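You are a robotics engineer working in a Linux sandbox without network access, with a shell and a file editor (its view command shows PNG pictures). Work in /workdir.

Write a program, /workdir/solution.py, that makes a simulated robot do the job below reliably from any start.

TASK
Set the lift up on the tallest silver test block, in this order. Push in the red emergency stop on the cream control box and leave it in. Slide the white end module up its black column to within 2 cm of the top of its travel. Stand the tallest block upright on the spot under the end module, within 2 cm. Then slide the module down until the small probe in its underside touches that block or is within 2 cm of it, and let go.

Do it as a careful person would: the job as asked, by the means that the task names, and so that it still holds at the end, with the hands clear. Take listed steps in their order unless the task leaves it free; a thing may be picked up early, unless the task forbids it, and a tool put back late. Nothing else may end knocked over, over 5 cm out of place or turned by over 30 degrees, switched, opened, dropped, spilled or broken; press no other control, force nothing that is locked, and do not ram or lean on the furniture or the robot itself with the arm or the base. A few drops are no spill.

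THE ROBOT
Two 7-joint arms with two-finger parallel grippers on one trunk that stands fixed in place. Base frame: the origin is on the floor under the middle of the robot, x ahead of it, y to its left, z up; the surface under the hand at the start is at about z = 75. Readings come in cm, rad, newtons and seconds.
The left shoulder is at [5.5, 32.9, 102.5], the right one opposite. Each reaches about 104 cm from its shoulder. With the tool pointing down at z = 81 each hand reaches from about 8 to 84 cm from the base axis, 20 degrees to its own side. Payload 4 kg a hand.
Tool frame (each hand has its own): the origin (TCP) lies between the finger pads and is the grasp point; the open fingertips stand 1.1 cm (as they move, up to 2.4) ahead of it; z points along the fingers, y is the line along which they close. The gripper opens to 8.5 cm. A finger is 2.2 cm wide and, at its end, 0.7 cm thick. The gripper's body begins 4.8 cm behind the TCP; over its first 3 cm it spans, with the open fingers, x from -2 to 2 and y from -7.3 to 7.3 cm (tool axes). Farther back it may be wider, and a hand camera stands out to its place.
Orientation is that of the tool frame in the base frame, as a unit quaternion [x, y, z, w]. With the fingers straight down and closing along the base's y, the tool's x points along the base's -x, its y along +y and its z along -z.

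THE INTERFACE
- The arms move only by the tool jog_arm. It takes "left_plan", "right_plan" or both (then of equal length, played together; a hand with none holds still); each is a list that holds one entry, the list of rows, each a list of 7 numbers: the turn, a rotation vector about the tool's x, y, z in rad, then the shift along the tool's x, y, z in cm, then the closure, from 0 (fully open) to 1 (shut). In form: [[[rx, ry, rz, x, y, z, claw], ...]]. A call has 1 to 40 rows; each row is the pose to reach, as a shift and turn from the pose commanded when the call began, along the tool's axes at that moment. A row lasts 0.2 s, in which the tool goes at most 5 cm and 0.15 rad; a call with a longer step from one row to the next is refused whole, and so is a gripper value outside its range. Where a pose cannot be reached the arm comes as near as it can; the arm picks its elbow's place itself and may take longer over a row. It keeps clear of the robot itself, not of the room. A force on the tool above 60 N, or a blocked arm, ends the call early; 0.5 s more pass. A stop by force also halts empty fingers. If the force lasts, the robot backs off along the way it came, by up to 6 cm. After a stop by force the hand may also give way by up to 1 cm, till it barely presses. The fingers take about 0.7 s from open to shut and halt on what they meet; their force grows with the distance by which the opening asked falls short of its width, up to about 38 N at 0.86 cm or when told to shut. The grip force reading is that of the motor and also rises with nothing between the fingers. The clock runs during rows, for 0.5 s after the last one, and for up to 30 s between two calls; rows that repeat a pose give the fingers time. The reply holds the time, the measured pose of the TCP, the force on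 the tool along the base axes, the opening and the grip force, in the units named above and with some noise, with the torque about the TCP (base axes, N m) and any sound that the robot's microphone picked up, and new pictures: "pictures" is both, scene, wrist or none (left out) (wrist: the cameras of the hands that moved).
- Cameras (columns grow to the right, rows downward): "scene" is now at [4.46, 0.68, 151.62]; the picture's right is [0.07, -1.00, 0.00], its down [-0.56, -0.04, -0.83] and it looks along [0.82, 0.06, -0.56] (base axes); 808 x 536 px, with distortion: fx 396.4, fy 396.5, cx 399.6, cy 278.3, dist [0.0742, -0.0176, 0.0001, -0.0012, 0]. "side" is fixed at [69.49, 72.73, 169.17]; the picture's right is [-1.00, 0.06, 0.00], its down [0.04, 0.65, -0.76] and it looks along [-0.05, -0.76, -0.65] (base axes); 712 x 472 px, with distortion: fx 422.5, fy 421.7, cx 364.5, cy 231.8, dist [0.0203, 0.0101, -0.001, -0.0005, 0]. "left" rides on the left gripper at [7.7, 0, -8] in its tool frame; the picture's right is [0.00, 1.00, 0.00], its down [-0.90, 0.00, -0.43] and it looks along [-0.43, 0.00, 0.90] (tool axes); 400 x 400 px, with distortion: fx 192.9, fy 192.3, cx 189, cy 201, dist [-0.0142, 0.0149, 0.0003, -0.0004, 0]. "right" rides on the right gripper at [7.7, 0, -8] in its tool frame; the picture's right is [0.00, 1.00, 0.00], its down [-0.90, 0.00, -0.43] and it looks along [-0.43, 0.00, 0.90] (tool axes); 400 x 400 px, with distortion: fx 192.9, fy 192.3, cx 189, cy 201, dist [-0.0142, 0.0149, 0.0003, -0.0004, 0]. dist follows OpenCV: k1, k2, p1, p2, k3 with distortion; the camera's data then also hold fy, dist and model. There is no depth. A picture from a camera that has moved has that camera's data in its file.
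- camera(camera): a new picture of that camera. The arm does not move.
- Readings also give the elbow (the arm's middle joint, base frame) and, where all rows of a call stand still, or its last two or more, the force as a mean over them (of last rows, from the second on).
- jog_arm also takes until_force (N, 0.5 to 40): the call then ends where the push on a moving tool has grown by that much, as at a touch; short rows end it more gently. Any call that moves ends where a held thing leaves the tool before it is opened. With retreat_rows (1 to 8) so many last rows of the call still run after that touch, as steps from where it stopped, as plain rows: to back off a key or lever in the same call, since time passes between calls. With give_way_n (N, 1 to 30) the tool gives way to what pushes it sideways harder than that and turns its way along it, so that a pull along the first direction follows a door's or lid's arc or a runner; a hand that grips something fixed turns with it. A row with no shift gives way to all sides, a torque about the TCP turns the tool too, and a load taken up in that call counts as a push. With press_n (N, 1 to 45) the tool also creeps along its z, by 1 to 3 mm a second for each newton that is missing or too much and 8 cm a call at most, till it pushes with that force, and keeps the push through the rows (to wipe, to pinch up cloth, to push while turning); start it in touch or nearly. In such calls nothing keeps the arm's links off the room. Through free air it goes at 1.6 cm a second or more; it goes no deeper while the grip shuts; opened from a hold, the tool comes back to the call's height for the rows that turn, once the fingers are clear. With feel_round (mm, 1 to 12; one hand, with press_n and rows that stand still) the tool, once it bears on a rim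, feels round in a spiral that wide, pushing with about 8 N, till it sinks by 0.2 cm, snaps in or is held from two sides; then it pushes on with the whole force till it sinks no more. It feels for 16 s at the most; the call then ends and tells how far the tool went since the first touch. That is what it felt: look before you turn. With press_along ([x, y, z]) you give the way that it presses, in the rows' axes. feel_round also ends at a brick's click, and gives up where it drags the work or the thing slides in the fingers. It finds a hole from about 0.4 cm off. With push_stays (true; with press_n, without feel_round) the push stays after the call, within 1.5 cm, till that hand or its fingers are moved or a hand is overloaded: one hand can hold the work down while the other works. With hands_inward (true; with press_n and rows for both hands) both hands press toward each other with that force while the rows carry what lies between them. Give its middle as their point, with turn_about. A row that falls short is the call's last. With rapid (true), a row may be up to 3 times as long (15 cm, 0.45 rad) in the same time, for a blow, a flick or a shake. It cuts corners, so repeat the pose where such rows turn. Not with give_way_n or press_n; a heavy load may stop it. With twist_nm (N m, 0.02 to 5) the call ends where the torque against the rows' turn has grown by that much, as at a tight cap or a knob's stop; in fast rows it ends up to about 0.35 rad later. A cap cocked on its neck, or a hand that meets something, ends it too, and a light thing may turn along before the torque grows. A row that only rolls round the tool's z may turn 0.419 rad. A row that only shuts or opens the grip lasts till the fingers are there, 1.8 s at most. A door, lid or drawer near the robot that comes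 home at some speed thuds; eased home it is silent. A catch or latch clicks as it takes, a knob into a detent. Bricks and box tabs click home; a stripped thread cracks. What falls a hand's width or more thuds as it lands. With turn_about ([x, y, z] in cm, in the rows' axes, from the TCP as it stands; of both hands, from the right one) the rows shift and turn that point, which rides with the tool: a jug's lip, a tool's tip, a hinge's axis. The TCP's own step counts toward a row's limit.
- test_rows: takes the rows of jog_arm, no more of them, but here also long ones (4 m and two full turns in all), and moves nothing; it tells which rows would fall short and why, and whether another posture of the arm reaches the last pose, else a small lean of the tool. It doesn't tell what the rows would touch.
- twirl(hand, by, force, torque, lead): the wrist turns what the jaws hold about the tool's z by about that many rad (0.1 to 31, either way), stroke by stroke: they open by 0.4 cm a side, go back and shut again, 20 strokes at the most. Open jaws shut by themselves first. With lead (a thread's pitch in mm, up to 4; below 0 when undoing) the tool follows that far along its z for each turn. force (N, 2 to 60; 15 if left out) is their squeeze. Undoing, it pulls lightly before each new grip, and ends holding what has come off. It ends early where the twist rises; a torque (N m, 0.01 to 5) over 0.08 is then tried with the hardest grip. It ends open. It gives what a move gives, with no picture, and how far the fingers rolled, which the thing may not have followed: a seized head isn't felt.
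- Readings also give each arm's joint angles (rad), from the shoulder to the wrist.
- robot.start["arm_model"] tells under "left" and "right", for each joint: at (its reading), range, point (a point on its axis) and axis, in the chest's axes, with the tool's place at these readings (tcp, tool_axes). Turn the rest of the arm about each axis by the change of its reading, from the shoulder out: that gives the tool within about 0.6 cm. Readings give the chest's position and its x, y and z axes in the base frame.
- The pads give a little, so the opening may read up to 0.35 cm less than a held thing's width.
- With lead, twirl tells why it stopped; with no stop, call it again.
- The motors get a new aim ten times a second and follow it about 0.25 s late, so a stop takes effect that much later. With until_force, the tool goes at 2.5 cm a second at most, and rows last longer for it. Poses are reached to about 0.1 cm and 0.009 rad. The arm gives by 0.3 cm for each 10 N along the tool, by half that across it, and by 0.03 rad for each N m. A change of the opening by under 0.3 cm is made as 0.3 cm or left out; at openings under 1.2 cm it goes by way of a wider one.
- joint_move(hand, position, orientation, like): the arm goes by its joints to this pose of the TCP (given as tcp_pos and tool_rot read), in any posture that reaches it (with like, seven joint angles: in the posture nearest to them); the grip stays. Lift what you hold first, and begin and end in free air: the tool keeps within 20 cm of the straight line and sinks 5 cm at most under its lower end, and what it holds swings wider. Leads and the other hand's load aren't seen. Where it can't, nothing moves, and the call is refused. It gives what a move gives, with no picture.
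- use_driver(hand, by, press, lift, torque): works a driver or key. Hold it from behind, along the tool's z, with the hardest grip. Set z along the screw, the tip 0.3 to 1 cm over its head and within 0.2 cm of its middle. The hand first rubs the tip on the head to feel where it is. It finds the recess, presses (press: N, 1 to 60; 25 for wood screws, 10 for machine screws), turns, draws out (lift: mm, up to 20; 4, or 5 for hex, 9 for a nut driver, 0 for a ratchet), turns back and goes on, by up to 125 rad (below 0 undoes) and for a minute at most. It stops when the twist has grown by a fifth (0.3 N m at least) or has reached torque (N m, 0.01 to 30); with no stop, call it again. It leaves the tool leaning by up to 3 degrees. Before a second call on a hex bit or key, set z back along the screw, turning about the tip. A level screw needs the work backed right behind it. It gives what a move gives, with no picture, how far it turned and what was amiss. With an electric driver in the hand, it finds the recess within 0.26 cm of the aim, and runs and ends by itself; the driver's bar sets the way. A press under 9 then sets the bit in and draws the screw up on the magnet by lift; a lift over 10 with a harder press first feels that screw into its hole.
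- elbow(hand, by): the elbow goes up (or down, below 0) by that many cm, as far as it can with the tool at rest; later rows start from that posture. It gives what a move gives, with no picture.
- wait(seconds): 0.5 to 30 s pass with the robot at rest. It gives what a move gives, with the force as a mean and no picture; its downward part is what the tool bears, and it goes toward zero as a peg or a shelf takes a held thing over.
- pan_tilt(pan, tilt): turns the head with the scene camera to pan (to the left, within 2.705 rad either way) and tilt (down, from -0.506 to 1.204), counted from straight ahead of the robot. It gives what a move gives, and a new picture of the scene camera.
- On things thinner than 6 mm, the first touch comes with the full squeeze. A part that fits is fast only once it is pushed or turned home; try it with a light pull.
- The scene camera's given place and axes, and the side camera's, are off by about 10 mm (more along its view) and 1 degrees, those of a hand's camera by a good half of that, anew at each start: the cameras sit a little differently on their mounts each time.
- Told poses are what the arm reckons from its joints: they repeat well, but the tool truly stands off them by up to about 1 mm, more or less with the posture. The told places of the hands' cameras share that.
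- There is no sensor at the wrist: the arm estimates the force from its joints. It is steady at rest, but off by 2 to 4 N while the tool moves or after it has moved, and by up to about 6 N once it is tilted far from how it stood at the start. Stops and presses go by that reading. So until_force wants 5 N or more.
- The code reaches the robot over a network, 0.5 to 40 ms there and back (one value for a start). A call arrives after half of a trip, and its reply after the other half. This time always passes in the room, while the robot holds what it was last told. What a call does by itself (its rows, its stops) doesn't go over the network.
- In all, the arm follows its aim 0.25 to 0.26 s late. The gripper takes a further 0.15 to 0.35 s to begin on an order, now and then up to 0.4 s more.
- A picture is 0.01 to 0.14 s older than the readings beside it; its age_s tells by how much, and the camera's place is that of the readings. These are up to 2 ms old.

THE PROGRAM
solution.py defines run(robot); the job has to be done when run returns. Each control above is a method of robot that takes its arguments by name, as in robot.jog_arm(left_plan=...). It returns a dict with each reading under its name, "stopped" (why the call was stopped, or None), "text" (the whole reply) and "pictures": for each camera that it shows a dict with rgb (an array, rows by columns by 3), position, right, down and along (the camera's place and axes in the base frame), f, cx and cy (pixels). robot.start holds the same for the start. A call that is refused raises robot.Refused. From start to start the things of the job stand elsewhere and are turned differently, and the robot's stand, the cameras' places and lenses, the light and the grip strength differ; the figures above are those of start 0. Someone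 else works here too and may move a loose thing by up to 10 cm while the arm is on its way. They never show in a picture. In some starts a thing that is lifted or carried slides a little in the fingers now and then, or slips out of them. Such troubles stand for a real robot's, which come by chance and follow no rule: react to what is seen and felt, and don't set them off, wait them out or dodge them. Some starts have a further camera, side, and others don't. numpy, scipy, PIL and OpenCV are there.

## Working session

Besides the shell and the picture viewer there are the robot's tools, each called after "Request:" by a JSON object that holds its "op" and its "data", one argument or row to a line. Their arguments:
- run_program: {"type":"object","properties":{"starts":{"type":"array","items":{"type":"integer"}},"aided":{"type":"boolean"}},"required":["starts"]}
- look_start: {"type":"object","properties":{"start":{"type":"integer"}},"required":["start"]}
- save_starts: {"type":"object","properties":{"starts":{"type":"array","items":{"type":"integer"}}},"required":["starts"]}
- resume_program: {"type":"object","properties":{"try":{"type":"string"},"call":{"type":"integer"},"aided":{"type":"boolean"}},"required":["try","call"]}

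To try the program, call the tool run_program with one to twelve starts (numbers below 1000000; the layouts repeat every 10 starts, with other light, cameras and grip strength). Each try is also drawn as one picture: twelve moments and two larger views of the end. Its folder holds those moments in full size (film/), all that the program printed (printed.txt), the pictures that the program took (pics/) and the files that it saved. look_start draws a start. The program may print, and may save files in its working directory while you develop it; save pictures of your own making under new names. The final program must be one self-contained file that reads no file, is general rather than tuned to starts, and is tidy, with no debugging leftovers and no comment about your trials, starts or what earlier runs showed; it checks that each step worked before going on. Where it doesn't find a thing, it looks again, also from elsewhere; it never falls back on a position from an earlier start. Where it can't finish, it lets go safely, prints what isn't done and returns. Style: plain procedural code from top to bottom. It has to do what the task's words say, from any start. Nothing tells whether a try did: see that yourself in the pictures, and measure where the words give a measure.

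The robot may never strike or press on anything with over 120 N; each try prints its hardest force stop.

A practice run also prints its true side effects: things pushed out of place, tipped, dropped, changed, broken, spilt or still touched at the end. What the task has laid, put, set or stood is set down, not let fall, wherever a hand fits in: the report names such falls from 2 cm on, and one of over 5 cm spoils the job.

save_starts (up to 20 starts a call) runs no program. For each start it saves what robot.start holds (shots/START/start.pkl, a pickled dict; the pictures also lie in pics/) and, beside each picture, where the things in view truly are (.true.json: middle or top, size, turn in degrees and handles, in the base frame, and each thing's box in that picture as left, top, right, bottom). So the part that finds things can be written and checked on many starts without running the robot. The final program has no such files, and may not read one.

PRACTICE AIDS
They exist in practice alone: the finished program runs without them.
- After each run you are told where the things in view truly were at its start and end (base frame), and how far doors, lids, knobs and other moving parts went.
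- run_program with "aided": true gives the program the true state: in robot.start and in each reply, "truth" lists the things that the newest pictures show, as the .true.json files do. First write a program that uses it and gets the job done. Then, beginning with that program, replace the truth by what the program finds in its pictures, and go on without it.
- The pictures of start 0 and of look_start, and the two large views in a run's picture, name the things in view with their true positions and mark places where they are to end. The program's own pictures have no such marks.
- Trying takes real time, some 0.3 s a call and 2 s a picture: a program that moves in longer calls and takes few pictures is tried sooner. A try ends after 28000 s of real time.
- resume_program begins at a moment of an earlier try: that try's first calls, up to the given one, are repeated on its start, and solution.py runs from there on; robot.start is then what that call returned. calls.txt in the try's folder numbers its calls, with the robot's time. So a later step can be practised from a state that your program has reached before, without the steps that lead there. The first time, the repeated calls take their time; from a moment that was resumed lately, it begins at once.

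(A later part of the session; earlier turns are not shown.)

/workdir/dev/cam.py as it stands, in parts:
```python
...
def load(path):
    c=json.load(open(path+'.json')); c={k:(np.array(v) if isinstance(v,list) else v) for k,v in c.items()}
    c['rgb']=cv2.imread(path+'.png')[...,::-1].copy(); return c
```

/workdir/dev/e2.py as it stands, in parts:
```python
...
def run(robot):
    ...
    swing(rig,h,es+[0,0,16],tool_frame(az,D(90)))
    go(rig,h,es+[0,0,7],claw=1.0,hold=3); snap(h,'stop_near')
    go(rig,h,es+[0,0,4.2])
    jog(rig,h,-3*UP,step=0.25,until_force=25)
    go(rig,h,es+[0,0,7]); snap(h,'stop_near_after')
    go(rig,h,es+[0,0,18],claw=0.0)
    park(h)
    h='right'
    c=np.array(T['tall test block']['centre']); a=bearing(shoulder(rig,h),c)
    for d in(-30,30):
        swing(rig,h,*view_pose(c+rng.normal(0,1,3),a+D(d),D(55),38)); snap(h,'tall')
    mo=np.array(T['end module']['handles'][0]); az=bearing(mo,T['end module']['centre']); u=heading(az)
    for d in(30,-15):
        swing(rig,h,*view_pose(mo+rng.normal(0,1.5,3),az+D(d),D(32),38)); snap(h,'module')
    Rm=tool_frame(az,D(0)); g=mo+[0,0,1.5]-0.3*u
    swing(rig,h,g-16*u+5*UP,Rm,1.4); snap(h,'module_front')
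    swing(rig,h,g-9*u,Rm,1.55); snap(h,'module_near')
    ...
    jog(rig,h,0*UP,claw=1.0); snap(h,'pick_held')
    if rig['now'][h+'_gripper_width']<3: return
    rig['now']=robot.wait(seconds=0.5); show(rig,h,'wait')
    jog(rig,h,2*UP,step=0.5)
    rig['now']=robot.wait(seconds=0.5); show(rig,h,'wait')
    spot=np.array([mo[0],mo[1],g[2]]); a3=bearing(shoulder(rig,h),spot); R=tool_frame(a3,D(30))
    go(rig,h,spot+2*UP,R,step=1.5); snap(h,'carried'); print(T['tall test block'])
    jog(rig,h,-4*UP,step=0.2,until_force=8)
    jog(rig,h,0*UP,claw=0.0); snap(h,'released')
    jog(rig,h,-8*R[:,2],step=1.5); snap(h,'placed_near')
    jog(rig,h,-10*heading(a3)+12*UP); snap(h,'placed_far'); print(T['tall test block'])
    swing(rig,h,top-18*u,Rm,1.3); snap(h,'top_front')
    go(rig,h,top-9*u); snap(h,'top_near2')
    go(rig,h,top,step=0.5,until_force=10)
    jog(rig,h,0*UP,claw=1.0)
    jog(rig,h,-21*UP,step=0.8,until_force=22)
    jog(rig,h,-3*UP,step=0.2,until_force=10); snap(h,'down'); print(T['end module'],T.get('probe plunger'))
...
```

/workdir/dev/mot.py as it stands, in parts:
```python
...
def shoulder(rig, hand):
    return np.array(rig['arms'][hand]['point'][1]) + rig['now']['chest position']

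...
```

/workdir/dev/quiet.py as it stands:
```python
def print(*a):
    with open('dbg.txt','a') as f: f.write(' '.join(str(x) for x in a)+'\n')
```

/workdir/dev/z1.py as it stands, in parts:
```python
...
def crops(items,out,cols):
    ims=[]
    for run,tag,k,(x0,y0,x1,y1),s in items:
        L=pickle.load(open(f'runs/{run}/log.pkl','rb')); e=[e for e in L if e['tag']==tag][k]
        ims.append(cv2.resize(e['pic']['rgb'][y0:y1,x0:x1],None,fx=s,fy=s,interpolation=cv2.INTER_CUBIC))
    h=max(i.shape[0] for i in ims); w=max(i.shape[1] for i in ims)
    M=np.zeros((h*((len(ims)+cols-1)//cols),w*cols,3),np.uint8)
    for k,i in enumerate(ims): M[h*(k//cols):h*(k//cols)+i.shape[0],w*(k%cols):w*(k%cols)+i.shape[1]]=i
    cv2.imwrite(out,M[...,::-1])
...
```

View /workdir/v/a.png

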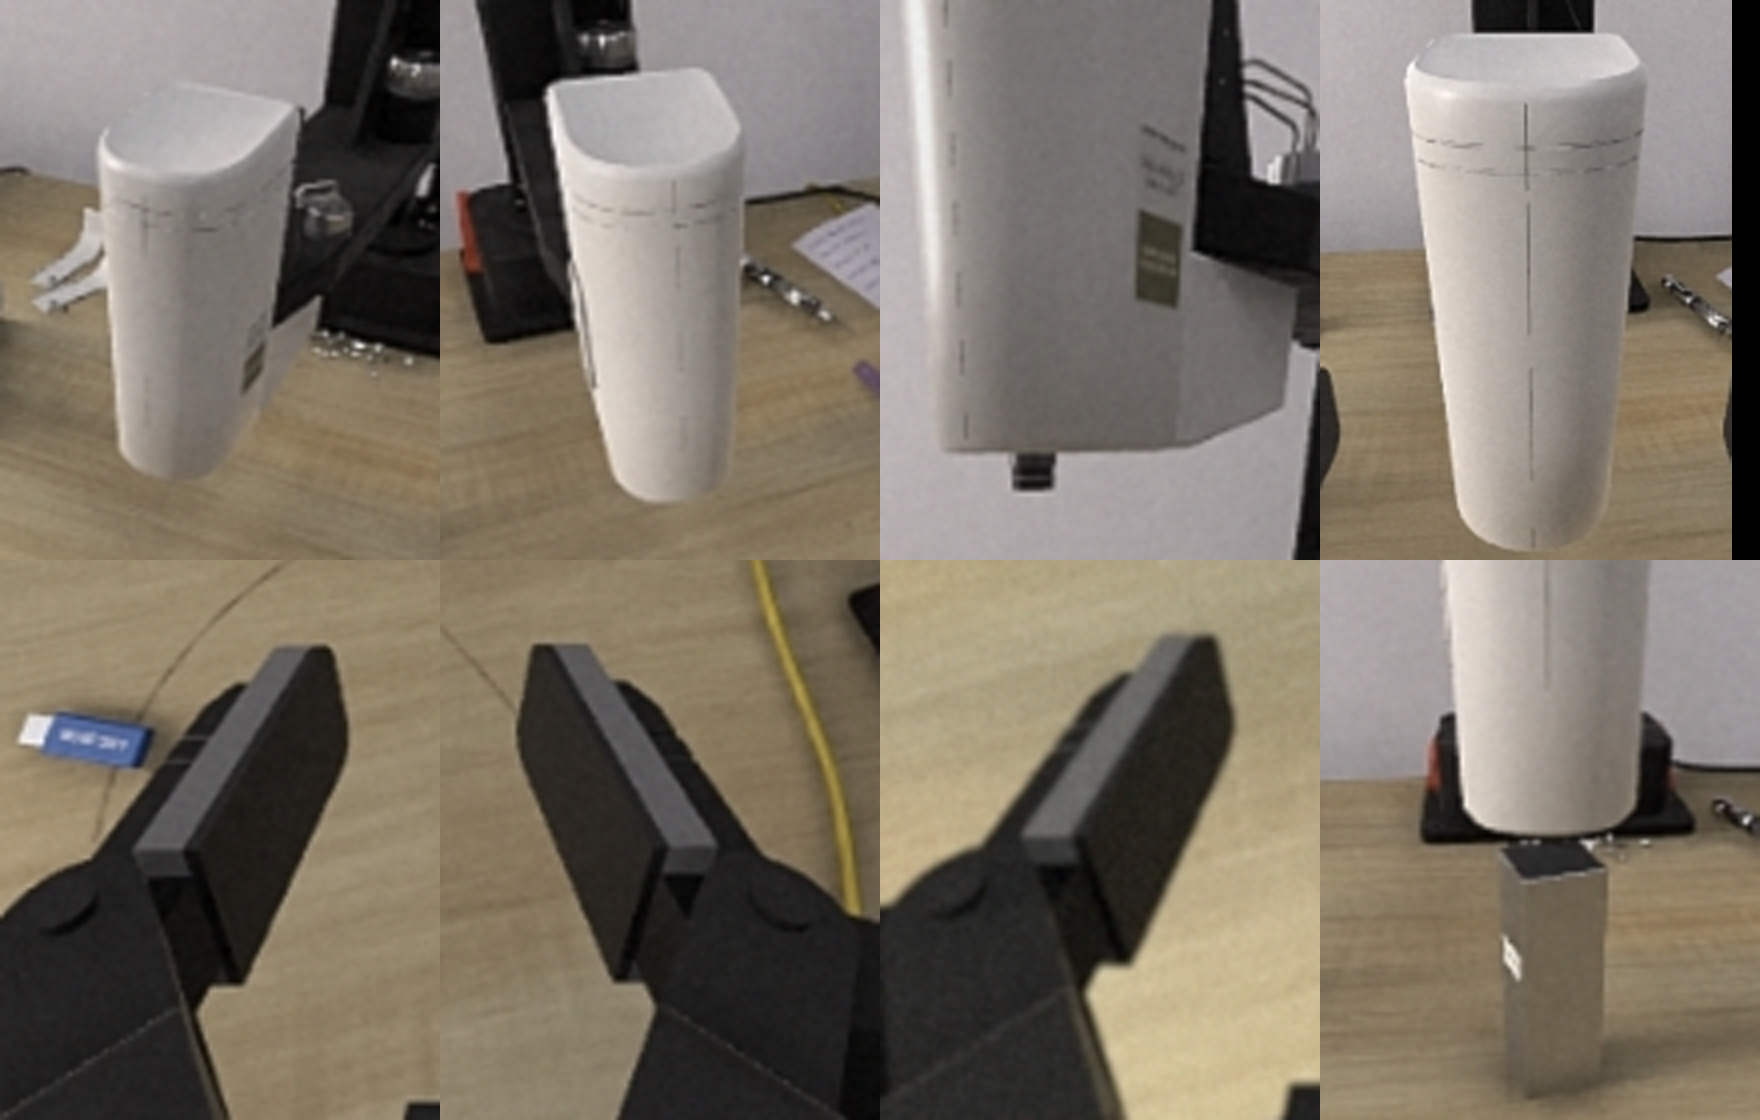

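```bash
cd /workdir; cat > dev/vis.py <<'E'
def as_view(picture):
    """A picture with its camera's axes and its colours as lightness and two hues."""
    lab = cv2.cvtColor(picture['rgb'].astype(np.float32) / 255, cv2.COLOR_RGB2Lab)
    return dict(picture, lab=cv2.GaussianBlur(lab, (0, 0), 0.6), position=np.array(picture['position'], float),
                axes=np.array([picture['right'], picture['down'], picture['along']], float))


def to_pixels(view, seen):
    """The pixels of points that are given in the camera's own axes."""
    depth = np.maximum(seen[..., 2], 0.1)
    x, y = np.clip(seen[..., 0] / depth, -2, 2), np.clip(seen[..., 1] / depth, -2, 2)
    k1, k2, p1, p2, k3 = view['dist']
    r = x * x + y * y
    gain = 1 + r * (k1 + r * (k2 + r * k3))
    return np.stack([view['f'] * (x * gain + 2 * p1 * x * y + p2 * (r + 2 * x * x)) + view['cx'],
                     view['fy'] * (y * gain + 2 * p2 * x * y + p1 * (r + 2 * y * y)) + view['cy']], -1)


def project(view, points):
    return to_pixels(view, (points - view['position']) @ view['axes'].T)


def sight(view, pixel):
    """The direction in which a pixel looks."""
    lens = np.array([[view['f'], 0, view['cx']], [0, view['fy'], view['cy']], [0, 0, 1]])
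    x, y = cv2.undistortPoints(np.array([[pixel]], float), lens, np.array(view['dist'], float))[0, 0]
    return unit(np.array([x, y, 1]) @ view['axes'])


def unit(v):
    return v / (np.linalg.norm(v, axis=-1, keepdims=True) + 1e-9)


def at_height(origin, through, z):
    """Where the line from origin through a point has the height z."""
    return origin + (through - origin) * ((z - origin[2]) / (through[..., 2] - origin[2]))[..., None]


def sample(image, pixels):
    flat = pixels.reshape(-1, 2).astype(np.float32)
    grid = np.resize(flat, (len(flat) // 1024 + 1, 1024, 2))
    values = cv2.remap(image, grid, None, cv2.INTER_LINEAR, borderMode=cv2.BORDER_REPLICATE)
    return values.reshape(grid.size // 2, -1)[:len(flat)].reshape(*pixels.shape[:-1], -1)


def colour_step(view, ends, reach, count=5):
    """The mean change of colour across each line, whose two ends are given in pixels."""
    start, run = ends[..., :1, :], ends[..., 1:, :] - ends[..., :1, :]
    points = start + run * ((np.arange(count) + 1) / (count + 1))[:, None]
    across = unit(run[..., ::-1] * [1, -1]) * reach
    return np.mean([sample(view['lab'], points + k * across) - sample(view['lab'], points - k * across)
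                    for k in (1 / 3, 2 / 3, 1)], axis=(0, -2))


def edge_strength(view, ends, reach, count=5):
    return np.log1p(np.linalg.norm(colour_step(view, ends, reach, count) * [1, 1.5, 1.5], axis=-1) / 4)


def climb(score, guess, spread, reaches, count=300):
    """Cross-entropy search for the numbers with the best score(trials, reach); gives them and that score."""
    chance = np.random.default_rng(0)
    best, cover = np.array(guess, float), np.diag(np.square(spread))
    for reach in reaches:
        trials = np.vstack([best, chance.multivariate_normal(best, cover, count)])
        elite = trials[np.argsort(-score(trials, reach))[:count // 10]]
        best = elite.mean(0)
        cover = 1.2 * np.cov(elite.T) + 0.1 * cover
    return best, score(best[None], reaches[-1])[0]


def schedule(wide, fine, rounds):
    return np.geomspace(wide, fine, rounds)
E
cat > dev/off.py <<'E'
import numpy as np, cv2, json, pickle, time, sys
from scipy.spatial.transform import Rotation as Rot
from scipy.optimize import least_squares
D=np.radians
RUNS=['runs/007_start0']+['runs/008_start%d'%k for k in range(1,10)]
def logs(r): return pickle.load(open('/workdir/'+r+'/log.pkl','rb'))
def pick(L,tag,cam=None): return [e for e in L if e['tag']==tag and cam in (None,e['cam'])]
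def draw(view,ends,box=None,s=4,col=(255,0,255),half=None):
    ends=np.asarray(ends).reshape(-1,2,2)
    if box is None:
        c=(ends.reshape(-1,2).min(0)+ends.reshape(-1,2).max(0))/2; h=half or 40
        box=(int(c[0]-h),int(c[1]-h),int(c[0]+h),int(c[1]+h))
    x0,y0,x1,y1=box
    im=cv2.warpAffine(view['rgb'],np.array([[s,0,-s*x0],[0,s,-s*y0]],float),(int((x1-x0)*s),int((y1-y0)*s)),flags=cv2.INTER_CUBIC)
    for a,b in ends: cv2.line(im,tuple(((a-[x0,y0])*s*16).astype(int)),tuple(((b-[x0,y0])*s*16).astype(int)),col,1,cv2.LINE_AA,4)
    return im
def sheet(ims,cols,out='/workdir/v/a.png',labels=None):
    h=max(i.shape[0] for i in ims); w=max(i.shape[1] for i in ims)
    M=np.zeros((h*((len(ims)+cols-1)//cols),w*cols,3),np.uint8)
    for k,i in enumerate(ims):
        i=i.copy()
        if labels: cv2.putText(i,labels[k],(2,12),0,0.42,(255,255,0),1)
        M[h*(k//cols):h*(k//cols)+i.shape[0],w*(k%cols):w*(k%cols)+i.shape[1]]=i
    cv2.imwrite(out,M[...,::-1])
E
cat > dev/cal.py <<'E'
def pad_edges(opening):
    """Edges of the two open finger pads, in the tool's axes."""
    near, far, tip, root = PAD
    edges = []
    for side in (-1, 1):
        inner, outer = side * opening / 2, side * (opening / 2 + 0.7)
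        edges += [[[far, inner, root], [far, inner, tip]], [[far, inner, tip], [near, inner, tip]],
                  [[near, inner, tip], [near, outer, tip]], [[near, outer, tip], [near, outer, tip - 0.9]],
                  [[far, inner, root], [far, outer, root]]]
    return np.array(edges)


def fit_mount(views, p, R, opening):
    view = dict(views[0], lab=np.median([v['lab'] for v in views], axis=0))
    edges = pad_edges(opening)
    seen = (edges @ R.T + p - view['position']) @ view['axes'].T
    spread = np.array([0.5, 0.5, 0.5, 0.01, 0.01, 0.01])
    def ends(trials):
        moved = seen - trials[:, None, None, :3]
        return to_pixels(view, moved - np.cross(trials[:, None, None, 3:], moved))
    def score(trials, reach):
        step = colour_step(view, ends(trials), reach)[..., 0] * SIGN
        return (np.sign(step) * np.sqrt(np.abs(step))).mean(-1) - 0.02 * np.square(trials / spread).sum(-1)
    best, s = climb(score, np.zeros(6), spread, schedule(9, 1.5, 24), 500)
    return best, s, ends(best[None])[0]
PAD=(1.1,-1.1,1.1,-2.65)
SIGN=np.array([-1,-1,-1,-1,1, 1,1,1,1,-1])
def mounted(view, m):
    return dict(view, position=view['position'] + m[:3] @ view['axes'], axes=Rot.from_rotvec(m[3:]).as_matrix().T @ view['axes'])
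E
cat > dev/t1.py <<'E'
for f in ('off','vis','cal'): exec(open('/workdir/dev/%s.py'%f).read())
ims=[];M={}
for r in RUNS:
    L=logs(r)
    for h,tags in (('left',('others','stop')),('right',('tall','module'))):
        es=[e for t in tags for e in pick(L,t,h)]
        vs=[as_view(e['pic']) for e in es]; n=es[0]['now']
        t=time.time()
        m,s,ends=fit_mount(vs,np.array(n[h+'_tcp_pos']),Rot.from_quat(n[h+'_tool_rot']).as_matrix(),n[h+'_gripper_width'])
        M[r,h]=m
        print(r,h,np.round(m[:3],2),np.round(m[3:],3),round(s,2),round(time.time()-t,2))
        if len(ims)<6: ims.append(draw(vs[0],ends,(30,220,350,350),2.7))
print(np.mean(list(M.values()),0).round(3),np.std(list(M.values()),0).round(3))
pickle.dump(M,open('/workdir/dev/mounts.pkl','wb'))
sheet(ims,2)
E
python3 dev/t1.py
```

```text
runs/007_start0 left [ 0.41  0.41 -0.75] [ 0.005 -0.001 -0.001] 3.58 0.13
runs/007_start0 right [ 0.3  -0.03 -0.75] [ 0.006 -0.003 -0.005] 3.22 0.12
runs/008_start1 left [ 0.03  0.25 -0.16] [0.005 0.    0.002] 3.73 0.13
runs/008_start1 right [-0.21  0.28  0.36] [ 0.007 -0.002  0.001] 3.1 0.12
runs/008_start2 left [0.27 0.72 0.06] [ 0.006  0.001 -0.001] 3.21 0.12
runs/008_start2 right [ 0.01 -0.57  0.61] [0.01  0.002 0.009] 2.79 0.13
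runs/008_start3 left [ 0.2  -0.09 -0.35] [ 0.004  0.002 -0.001] 3.28 0.12
runs/008_start3 right [ 0.21 -0.13 -0.45] [0.007 0.    0.001] 2.81 0.12
runs/008_start4 left [ 0.03 -0.04 -0.97] [0.006 0.002 0.004] 3.45 0.12
runs/008_start4 right [-0.45 -0.08  0.09] [ 0.008 -0.003 -0.   ] 3.32 0.12
runs/008_start5 left [-0.01  0.28  0.26] [ 0.007 -0.001 -0.005] 3.26 0.12
runs/008_start5 right [-0.28 -0.4  -1.38] [ 0.006 -0.001  0.001] 3.32 0.12
runs/008_start6 left [-0.19 -0.06 -1.04] [0.003 0.002 0.003] 3.6 0.12
runs/008_start6 right [ 0.57 -0.12  0.41] [0.001 0.01  0.009] 3.42 0.13
runs/008_start7 left [-0.42 -0.25 -0.23] [ 0.005 -0.003 -0.003] 3.12 0.13
runs/008_start7 right [-0.33  0.04 -1.3 ] [ 0.003 -0.004 -0.004] 2.86 0.13
runs/008_start8 left [-0.19  0.05  0.05] [0.007 0.005 0.008] 3.95 0.13
runs/008_start8 right [-0.52  0.1   0.03] [ 0.01  -0.005  0.006] 3.32 0.13
runs/008_start9 left [-0.27  0.42  0.07] [0.009 0.003 0.004] 3.46 0.12
runs/008_start9 right [-0.14 -0.55  0.29] [ 0.008 -0.003 -0.002] 3.27 0.12
[-0.05   0.011 -0.257  0.006  0.     0.001] [0.294 0.316 0.577 0.002 0.003 0.004]
```

View /workdir/v/a.png

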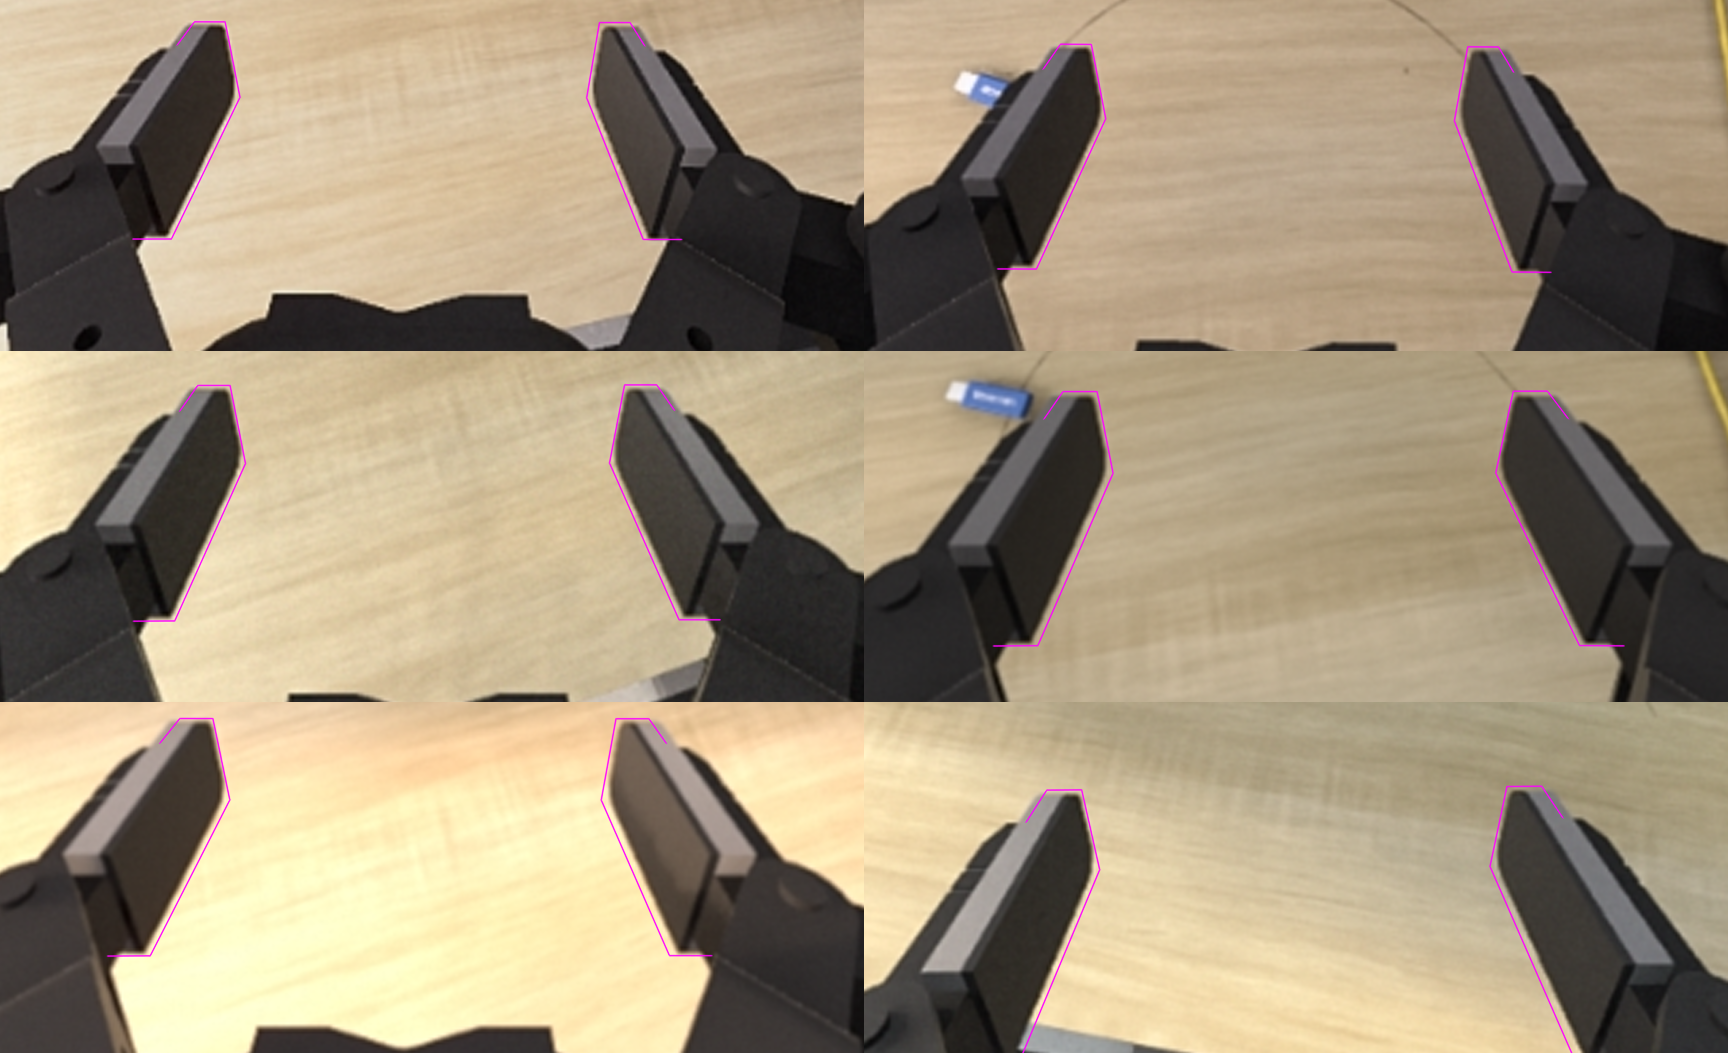

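```bash
cd /workdir; cat > dev/blk.py <<'E'
TABLE = 75.0
BLOCK_WIDTH = 3.6
UP = np.array([0.0, 0.0, 1.0])

def heading(az):
    return np.stack([np.cos(az), np.sin(az), 0 * az], -1)

def block_edges(view, top, yaw):
    """The edges of upright blocks in pixels (four of the top, three upright, two at the foot) and their weights."""
    to_eye = view['position'] - top
    nearest = np.arctan2(to_eye[:, 1], to_eye[:, 0])
    nearest = nearest + (yaw - nearest) % (np.pi / 2) - np.pi / 4
    upper = top[:, None] + BLOCK_WIDTH / np.sqrt(2) * heading(nearest[:, None] + np.arange(-1, 3) * np.pi / 2)
    lower = upper[:, :3] * [1, 1, 0] + TABLE * UP
    corners = project(view, np.concatenate([upper, lower], 1))
    facing = (heading(nearest[:, None] + [-np.pi / 4, np.pi / 4]) * to_eye[:, None]).sum(-1) - BLOCK_WIDTH / 2
    shown = np.clip(facing / np.linalg.norm(to_eye, axis=-1, keepdims=True) / 0.15, 0, 1)
    one = np.ones(len(top))
    weights = np.stack([one, one, one, one, 0.5 * shown[:, 0], 0.5 * one, 0.5 * shown[:, 1], 0.5 * shown[:, 0], 0.5 * shown[:, 1]], -1)
    return corners[:, [[0, 1], [1, 2], [2, 3], [3, 0], [0, 4], [1, 5], [2, 6], [4, 5], [5, 6]]], weights


def block_score(views, top, yaw, reach):
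    scores = []
    for view in views:
        ends, weights = block_edges(view, top, yaw)
        scores.append((edge_strength(view, ends, reach) * weights).sum(-1) / weights.sum(-1))
    return np.mean(scores, 0)


def fit_block(views, top, yaw, spread=(0.3, 0.3, 0.5, 0.12)):
    eye = views[0]['position']
    def tops(trials):
        return at_height(eye, top + trials[:, :3] * [1, 1, 0], top[2] + trials[:, 2])
    best, score = climb(lambda trials, reach: block_score(views, tops(trials), trials[:, 3], reach),
                        [0, 0, 0, yaw], spread, schedule(3, 1.5, 9), 200)
    return dict(top=tops(best[None])[0], yaw=best[3], score=score)
E
cat > dev/t2.py <<'E'
for f in ('off','vis','cal','blk'): exec(open('/workdir/dev/%s.py'%f).read())
M=pickle.load(open('/workdir/dev/mounts.pkl','rb'))
ims=[];E={}
for r in RUNS:
    L=logs(r); out=[]
    for key,tags,name,h in (('tall',('tall',),'tall','right'),('far+near',('pick_near','pick_far'),'tall','right'),('near',('pick_near',),'tall','right'),('placed',('placed_near','placed_far'),'tall','right'),('short',('others',),'short','left'),('mid',('others',),'middle','left')):
        es=[e for t in tags for e in pick(L,t,h)]
        vs=[mounted(as_view(e['pic']),M[r,h]) for e in es]
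        b=es[-1]['truth'][name+' test block']; top=np.array([*b['centre'][:2],b['foot_top_z'][1]])
        f=fit_block(vs,top,D(b['yaw']))
        e=np.r_[f['top']-top,np.degrees(f['yaw'])-b['yaw'],f['score']]; E.setdefault(key,[]).append(e)
        if r in RUNS[2:6]: ims.append(draw(vs[0],block_edges(vs[0],f['top'][None],np.array([f['yaw']]))[0][0],s=3,half=50))
np.set_printoptions(suppress=True,linewidth=150,precision=2)
for k,v in E.items(): print(k,'mean',np.mean(v,0),'sd',np.std(v,0),'max',np.abs(v).max(0),'minscore %.2f'%np.min(v,0)[-1])
sheet(ims,6)
E
python3 dev/t2.py
```

```text
tall mean [-0.05  0.06  0.56  0.29  1.43] sd [0.11 0.1  0.23 1.51 0.08] max [0.24 0.2  0.92 3.29 1.54] minscore 1.24
far+near mean [ 0.11  0.02  0.13 -0.42  1.4 ] sd [0.14 0.06 0.18 0.85 0.1 ] max [0.3  0.12 0.46 2.22 1.59] minscore 1.28
near mean [0.02 0.01 0.21 0.06 1.46] sd [0.12 0.06 0.16 0.48 0.11] max [0.29 0.1  0.49 1.07 1.66] minscore 1.33
placed mean [ 0.05  0.02  0.21 -0.12  1.29] sd [0.14 0.08 0.16 0.79 0.04] max [0.31 0.16 0.51 1.47 1.38] minscore 1.21
short mean [ 0.    0.04  0.62 -1.06  1.29] sd [0.15 0.06 0.26 0.67 0.09] max [0.28 0.15 1.07 2.04 1.5 ] minscore 1.18
mid mean [-0.05  0.03  0.6  -1.45  1.38] sd [0.22 0.06 0.28 0.72 0.1 ] max [0.38 0.13 1.06 2.75 1.58] minscore 1.24
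```

View /workdir/v/a.png

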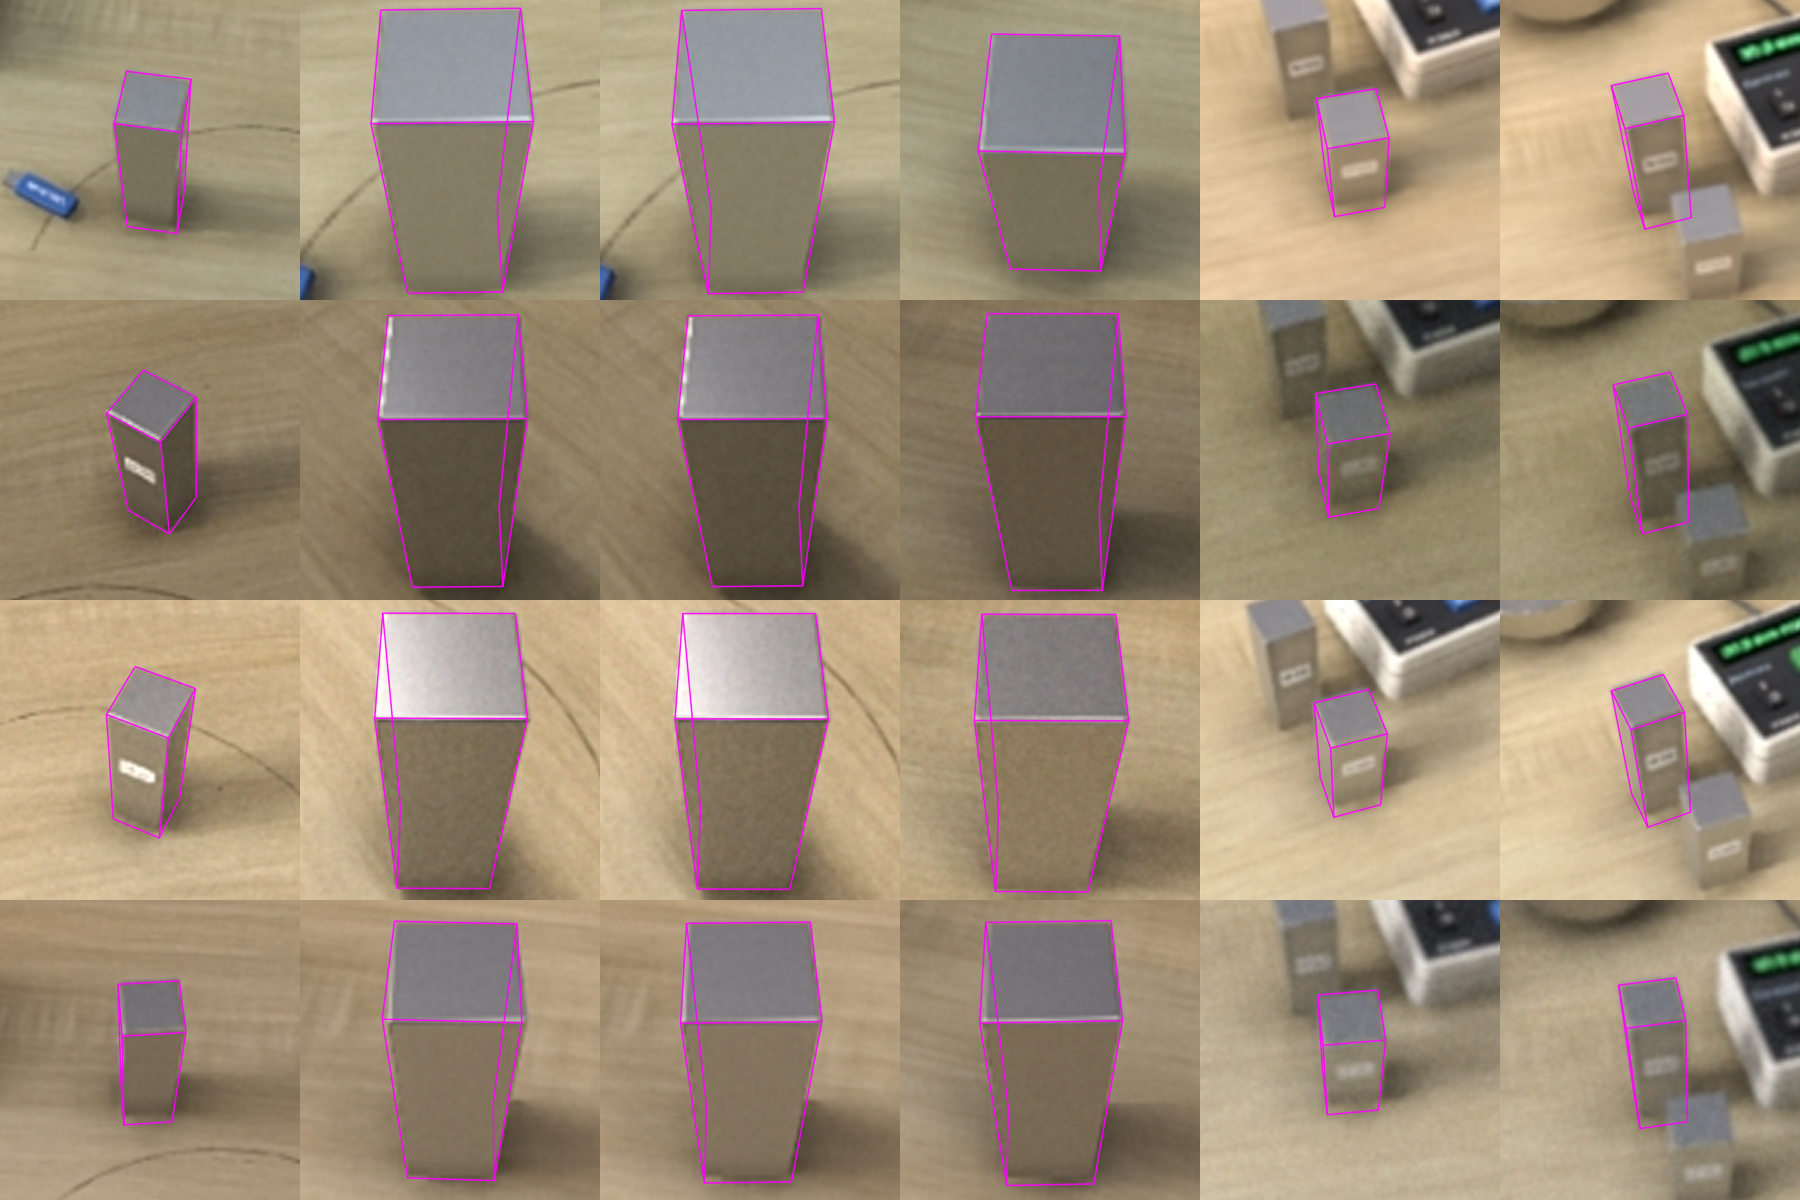

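```bash
cd /workdir; cat > dev/t3.py <<'E'
for f in ('off','vis','cal','blk'): exec(open('/workdir/dev/%s.py'%f).read())
np.set_printoptions(suppress=True,linewidth=150,precision=3)
# true mounts from the true blocks, then the pads' shape under those mounts
M=pickle.load(open('/workdir/dev/mounts.pkl','rb')); TM={}; V={}
for r in RUNS:
    L=logs(r); h='right'; obs=[]
    for t in ('tall','pick_far','pick_near','placed_near','placed_far','module','released'):
        for e in pick(L,t,h):
            b=e['truth']['tall test block']
            if 'tall test block' not in e['seen']: continue
            top=np.array([*b['centre'][:2],b['foot_top_z'][1]]); v=as_view(e['pic'])
            px=project(v,top)
            if not(20<px[0]<380 and 20<px[1]<340): continue
            if t=='module': continue
            obs.append((v,top,D(b['yaw'])))
    def score(trials,reach):
        tot=0
        for v,top,yaw in obs:
            up=top+3.6/np.sqrt(2)*heading(yaw+np.pi/4+np.arange(4)*np.pi/2)
            seen=(up[[[0,1],[1,2],[2,3],[3,0]]]-v['position'])@v['axes'].T
            mv=seen-trials[:,None,None,:3]
            tot=tot+edge_strength(v,to_pixels(v,mv-np.cross(trials[:,None,None,3:],mv)),reach).mean(-1)
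        return tot/len(obs)
    m,s=climb(score,M[r,h],[.15,.15,.15,.006,.006,.006],schedule(4,1.5,25),500); TM[r]=m
    print(r,len(obs),m,m-M[r,h])
print(np.mean(list(TM.values()),0),np.std(list(TM.values()),0))
d=[TM[r]-M[r,'right'] for r in RUNS]; print(np.mean(d,0),np.std(d,0))
pickle.dump(TM,open('/workdir/dev/truemounts.pkl','wb'))
E
python3 dev/t3.py
```

```text
runs/007_start0 7 [ 0.227 -0.109 -0.645 -0.011 -0.003 -0.003] [-0.07  -0.079  0.104 -0.017 -0.001  0.002]
runs/008_start1 7 [-0.237  0.198  0.45  -0.006  0.001  0.005] [-0.023 -0.078  0.087 -0.012  0.003  0.004]
runs/008_start2 7 [-0.027 -0.603  0.597  0.003  0.009 -0.001] [-0.034 -0.029 -0.01  -0.007  0.006 -0.01 ]
runs/008_start3 7 [ 0.234  0.088 -0.324  0.011  0.001  0.011] [0.029 0.214 0.128 0.004 0.001 0.01 ]
runs/008_start4 7 [-0.618 -0.145 -0.027 -0.005  0.003 -0.004] [-0.169 -0.068 -0.117 -0.013  0.006 -0.004]
runs/008_start5 7 [-0.525 -0.448 -1.346 -0.005  0.01   0.008] [-0.242 -0.044  0.039 -0.011  0.011  0.007]
runs/008_start6 7 [ 0.402  0.08   0.673 -0.009  0.013  0.022] [-0.169  0.201  0.262 -0.011  0.003  0.013]
runs/008_start7 7 [-0.264  0.072 -1.247  0.    -0.005 -0.004] [ 0.068  0.034  0.049 -0.003 -0.001  0.   ]
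runs/008_start8 7 [-0.426  0.179  0.128 -0.001 -0.012  0.013] [ 0.092  0.079  0.096 -0.012 -0.007  0.007]
runs/008_start9 7 [-0.149 -0.724  0.244 -0.004  0.006 -0.009] [-0.008 -0.178 -0.045 -0.012  0.009 -0.007]
[-0.138 -0.141 -0.15  -0.003  0.002  0.004] [0.326 0.318 0.689 0.006 0.007 0.009]
[-0.053  0.005  0.059 -0.009  0.003  0.002] [0.104 0.12  0.099 0.006 0.005 0.007]
```

```bash
cd /workdir; cat > dev/t4.py <<'E'
for f in ('off','vis','cal','blk'): exec(open('/workdir/dev/%s.py'%f).read())
np.set_printoptions(suppress=True,linewidth=150,precision=3)
TM=pickle.load(open('/workdir/dev/truemounts.pkl','rb'))
obs=[]
for r in RUNS:
    L=logs(r); h='right'
    es=[e for t in ('tall','module') for e in pick(L,t,h)]; n=es[0]['now']
    vs=[mounted(as_view(e['pic']),TM[r]) for e in es]
    obs.append((dict(vs[0],lab=np.median([v['lab'] for v in vs],0)),np.array(n[h+'_tcp_pos']),Rot.from_quat(n[h+'_tool_rot']).as_matrix(),n[h+'_gripper_width']))
    print(n[h+'_gripper_width'],end=' ')
# signed pixel offset of the strongest step on each model edge
off=[]
for v,p,R,w in obs:
    ends=project(v,pad_edges(w)@R.T+p)
    nrm=unit((ends[:,1]-ends[:,0])[:,::-1]*[1,-1])*SIGN[:,None]
    ds=np.arange(-4,4.01,0.1)
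    st=colour_step(v,ends[None]+ds[:,None,None,None]*nrm[None,:,None],1.0)[...,0]*SIGN
    off.append(ds[st.argmax(0)])
print(); print(np.array(off).round(1)); print(np.mean(off,0))
E
python3 dev/t4.py
```

```text
8.52 8.53 8.52 8.51 8.51 8.52 8.53 8.51 8.53 8.5 
[[-2.4 -2.1 -3.   1.4  0.3 -0.1 -0.3 -3.4 -0.2  1.1]
 [-2.6 -1.4 -2.2  1.6 -1.4 -1.  -0.7 -3.1  0.8  0.2]
 [-0.2 -0.4 -3.4  0.1  1.9 -4.  -3.3 -1.9 -4.   0.2]
 [-0.8 -0.4 -3.  -0.4  0.1 -0.4 -1.4 -4.  -0.2  2. ]
 [-3.2 -3.3 -3.9  2.4  2.7 -1.1 -1.4 -3.7  0.5  2.9]
 [-3.1 -2.6 -2.7  1.9 -0.2  1.   0.3 -3.8 -1.3  1.6]
 [-2.1 -2.8 -4.  -0.4  0.8  4.   2.2 -4.  -4.   4. ]
 [-0.2 -0.3 -2.9 -0.4  0.  -2.6 -2.4 -3.2 -4.   0.3]
 [-0.2 -0.8 -4.  -0.8  2.4 -0.4 -1.6 -4.  -0.4  3.2]
 [ 0.2  0.9 -2.3 -0.5 -1.  -4.  -3.3 -1.8 -4.  -1.1]]
[-1.46 -1.32 -3.14  0.49  0.56 -0.86 -1.19 -3.29 -1.68  1.44]
```

```bash
cd /workdir; cat > dev/t5.py <<'E'
for f in ('off','vis','cal','blk'): exec(open('/workdir/dev/%s.py'%f).read())
np.set_printoptions(suppress=True,linewidth=170,precision=2)
def fit_mount(views, p, R, opening, spread):
    view = dict(views[0], lab=np.median([v['lab'] for v in views], axis=0))
    seen = (pad_edges(opening) @ R.T + p - view['position']) @ view['axes'].T
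    def ends(trials):
        moved = seen - trials[:, None, None, :3]
        return to_pixels(view, moved - np.cross(trials[:, None, None, 3:], moved))
    def score(trials, reach):
        step = colour_step(view, ends(trials), reach)[..., 0] * SIGN
        return (np.sign(step) * np.sqrt(np.abs(step))).mean(-1) - 0.02 * np.square(trials / spread).sum(-1)
    return climb(score, np.zeros(6), spread, schedule(9, FINE, 24), 500)
DATA={r:logs(r) for r in RUNS}
for L in DATA.values():
    for e in L: e['v']=as_view(e['pic'])
for name,PAD,sp,FINE in [('t+roll',(1.1,-1.1,1.1,-2.65),[.4,.4,.6,1e-5,1e-5,.008],1.5),('t',(1.1,-1.1,1.1,-2.65),[.4,.4,.6,1e-5,1e-5,1e-5],1.5),
   ('t+roll 1.0',(1.1,-1.1,1.0,-2.65),[.4,.4,.6,1e-5,1e-5,.008],1.5),('t+roll 1.0 1.05',(1.05,-1.05,1.0,-2.6),[.4,.4,.6,1e-5,1e-5,.008],1.5),('all 1.0 1.05',(1.05,-1.05,1.0,-2.6),[.4,.4,.6,.008,.008,.008],1.5),
   ('all .95',(1.05,-1.05,0.95,-2.6),[.4,.4,.6,.008,.008,.008],1.5)]:
    E={};ms=[];ss=[]
    for r in RUNS:
        L=DATA[r]; M={}
        for h,tags in (('left',('others','stop')),('right',('tall','module'))):
            es=[e for t in tags for e in pick(L,t,h)]; n=es[0]['now']
            M[h],s=fit_mount([e['v'] for e in es],np.array(n[h+'_tcp_pos']),Rot.from_quat(n[h+'_tool_rot']).as_matrix(),n[h+'_gripper_width'],np.array(sp)); ms.append(M[h]); ss.append(s)
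        for key,tags,nm,h in (('tall',('tall',),'tall','right'),('near',('pick_near',),'tall','right'),('placed',('placed_near','placed_far'),'tall','right'),('short',('others',),'short','left')):
            es=[e for t in tags for e in pick(L,t,h)]
            b=es[-1]['truth'][nm+' test block']; top=np.array([*b['centre'][:2],b['foot_top_z'][1]])
            f=fit_block([mounted(e['v'],M[h]) for e in es],top,D(b['yaw']))
            E.setdefault(key,[]).append(np.r_[f['top']-top,np.degrees(f['yaw'])-b['yaw']])
    print(name,'mean mount',np.mean(ms,0)*[1,1,1,100,100,100],'score %.3f'%np.mean(ss))
    for k,v in E.items(): print('   ',k,'mean',np.mean(v,0),'sd',np.std(v,0),'max',np.abs(v).max(0))
E
python3 dev/t5.py
```

```text
t+roll mean mount [-0.05 -0.05 -0.23 -0.    0.    0.09] score 3.288
    tall mean [-0.04  0.06  0.29  0.44] sd [0.11 0.12 0.29 1.45] max [0.2  0.26 0.87 3.46]
    near mean [0.03 0.01 0.14 0.19] sd [0.06 0.04 0.14 0.4 ] max [0.13 0.07 0.46 0.7 ]
    placed mean [ 0.04  0.02  0.12 -0.  ] sd [0.1  0.08 0.17 0.72] max [0.2  0.17 0.46 1.59]
    short mean [-0.01  0.06  0.38 -0.91] sd [0.14 0.09 0.29 0.82] max [0.23 0.18 0.86 2.36]
t mean mount [-0.06 -0.06 -0.22 -0.    0.    0.  ] score 3.260
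    tall mean [-0.06  0.06  0.3   0.45] sd [0.14 0.16 0.29 1.65] max [0.31 0.38 0.9  3.86]
    near mean [0.03 0.02 0.15 0.2 ] sd [0.06 0.06 0.14 0.69] max [0.16 0.1  0.45 1.07]
    placed mean [0.05 0.02 0.12 0.07] sd [0.09 0.09 0.16 0.91] max [0.2  0.19 0.46 2.3 ]
    short mean [-0.01  0.08  0.38 -0.88] sd [0.14 0.13 0.28 0.88] max [0.22 0.29 0.87 2.24]
t+roll 1.0 mean mount [-0.06 -0.03 -0.24 -0.    0.    0.1 ] score 3.803
    tall mean [-0.05  0.06  0.27  0.42] sd [0.11 0.13 0.3  1.46] max [0.21 0.25 0.86 3.49]
    near mean [0.   0.01 0.15 0.17] sd [0.06 0.04 0.16 0.41] max [0.12 0.07 0.46 0.76]
    placed mean [ 0.02  0.02  0.13 -0.01] sd [0.1  0.08 0.17 0.76] max [0.17 0.16 0.47 1.52]
    short mean [-0.01  0.06  0.36 -0.83] sd [0.14 0.08 0.27 0.78] max [0.23 0.18 0.86 2.38]
t+roll 1.0 1.05 mean mount [-0.06 -0.06 -0.21 -0.   -0.    0.11] score 4.009
    tall mean [-0.05  0.07  0.31  0.44] sd [0.11 0.11 0.29 1.51] max [0.22 0.24 0.89 3.57]
    near mean [0.04 0.03 0.15 0.18] sd [0.06 0.04 0.14 0.41] max [0.14 0.09 0.45 0.72]
    placed mean [0.06 0.03 0.13 0.  ] sd [0.1  0.08 0.16 0.7 ] max [0.2  0.17 0.46 1.43]
    short mean [-0.    0.06  0.37 -0.89] sd [0.14 0.09 0.28 0.8 ] max [0.23 0.2  0.89 2.46]
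all 1.0 1.05 mean mount [-0.06 -0.05 -0.22  0.11  0.01  0.17] score 4.000
    tall mean [-0.03  0.08  0.39  0.03] sd [0.09 0.1  0.3  1.1 ] max [0.2  0.19 0.99 2.57]
    near mean [0.05 0.02 0.15 0.06] sd [0.05 0.04 0.14 0.62] max [0.13 0.1  0.46 1.46]
    placed mean [ 0.05  0.02  0.18 -0.05] sd [0.11 0.07 0.14 0.81] max [0.19 0.15 0.49 1.59]
    short mean [ 0.    0.05  0.36 -1.02] sd [0.13 0.07 0.27 0.78] max [0.22 0.15 0.83 2.37]
all .95 mean mount [-0.06 -0.05 -0.22  0.06 -0.01  0.12] score 3.957
    tall mean [-0.05  0.07  0.34  0.34] sd [0.1  0.1  0.29 1.59] max [0.2  0.21 0.92 3.66]
    near mean [0.03 0.02 0.15 0.11] sd [0.05 0.04 0.14 0.51] max [0.13 0.09 0.47 0.96]
    placed mean [ 0.05  0.02  0.13 -0.08] sd [0.1  0.08 0.17 0.79] max [0.19 0.18 0.49 1.54]
    short mean [-0.01  0.06  0.38 -0.88] sd [0.15 0.06 0.26 0.82] max [0.25 0.14 0.83 2.35]
```

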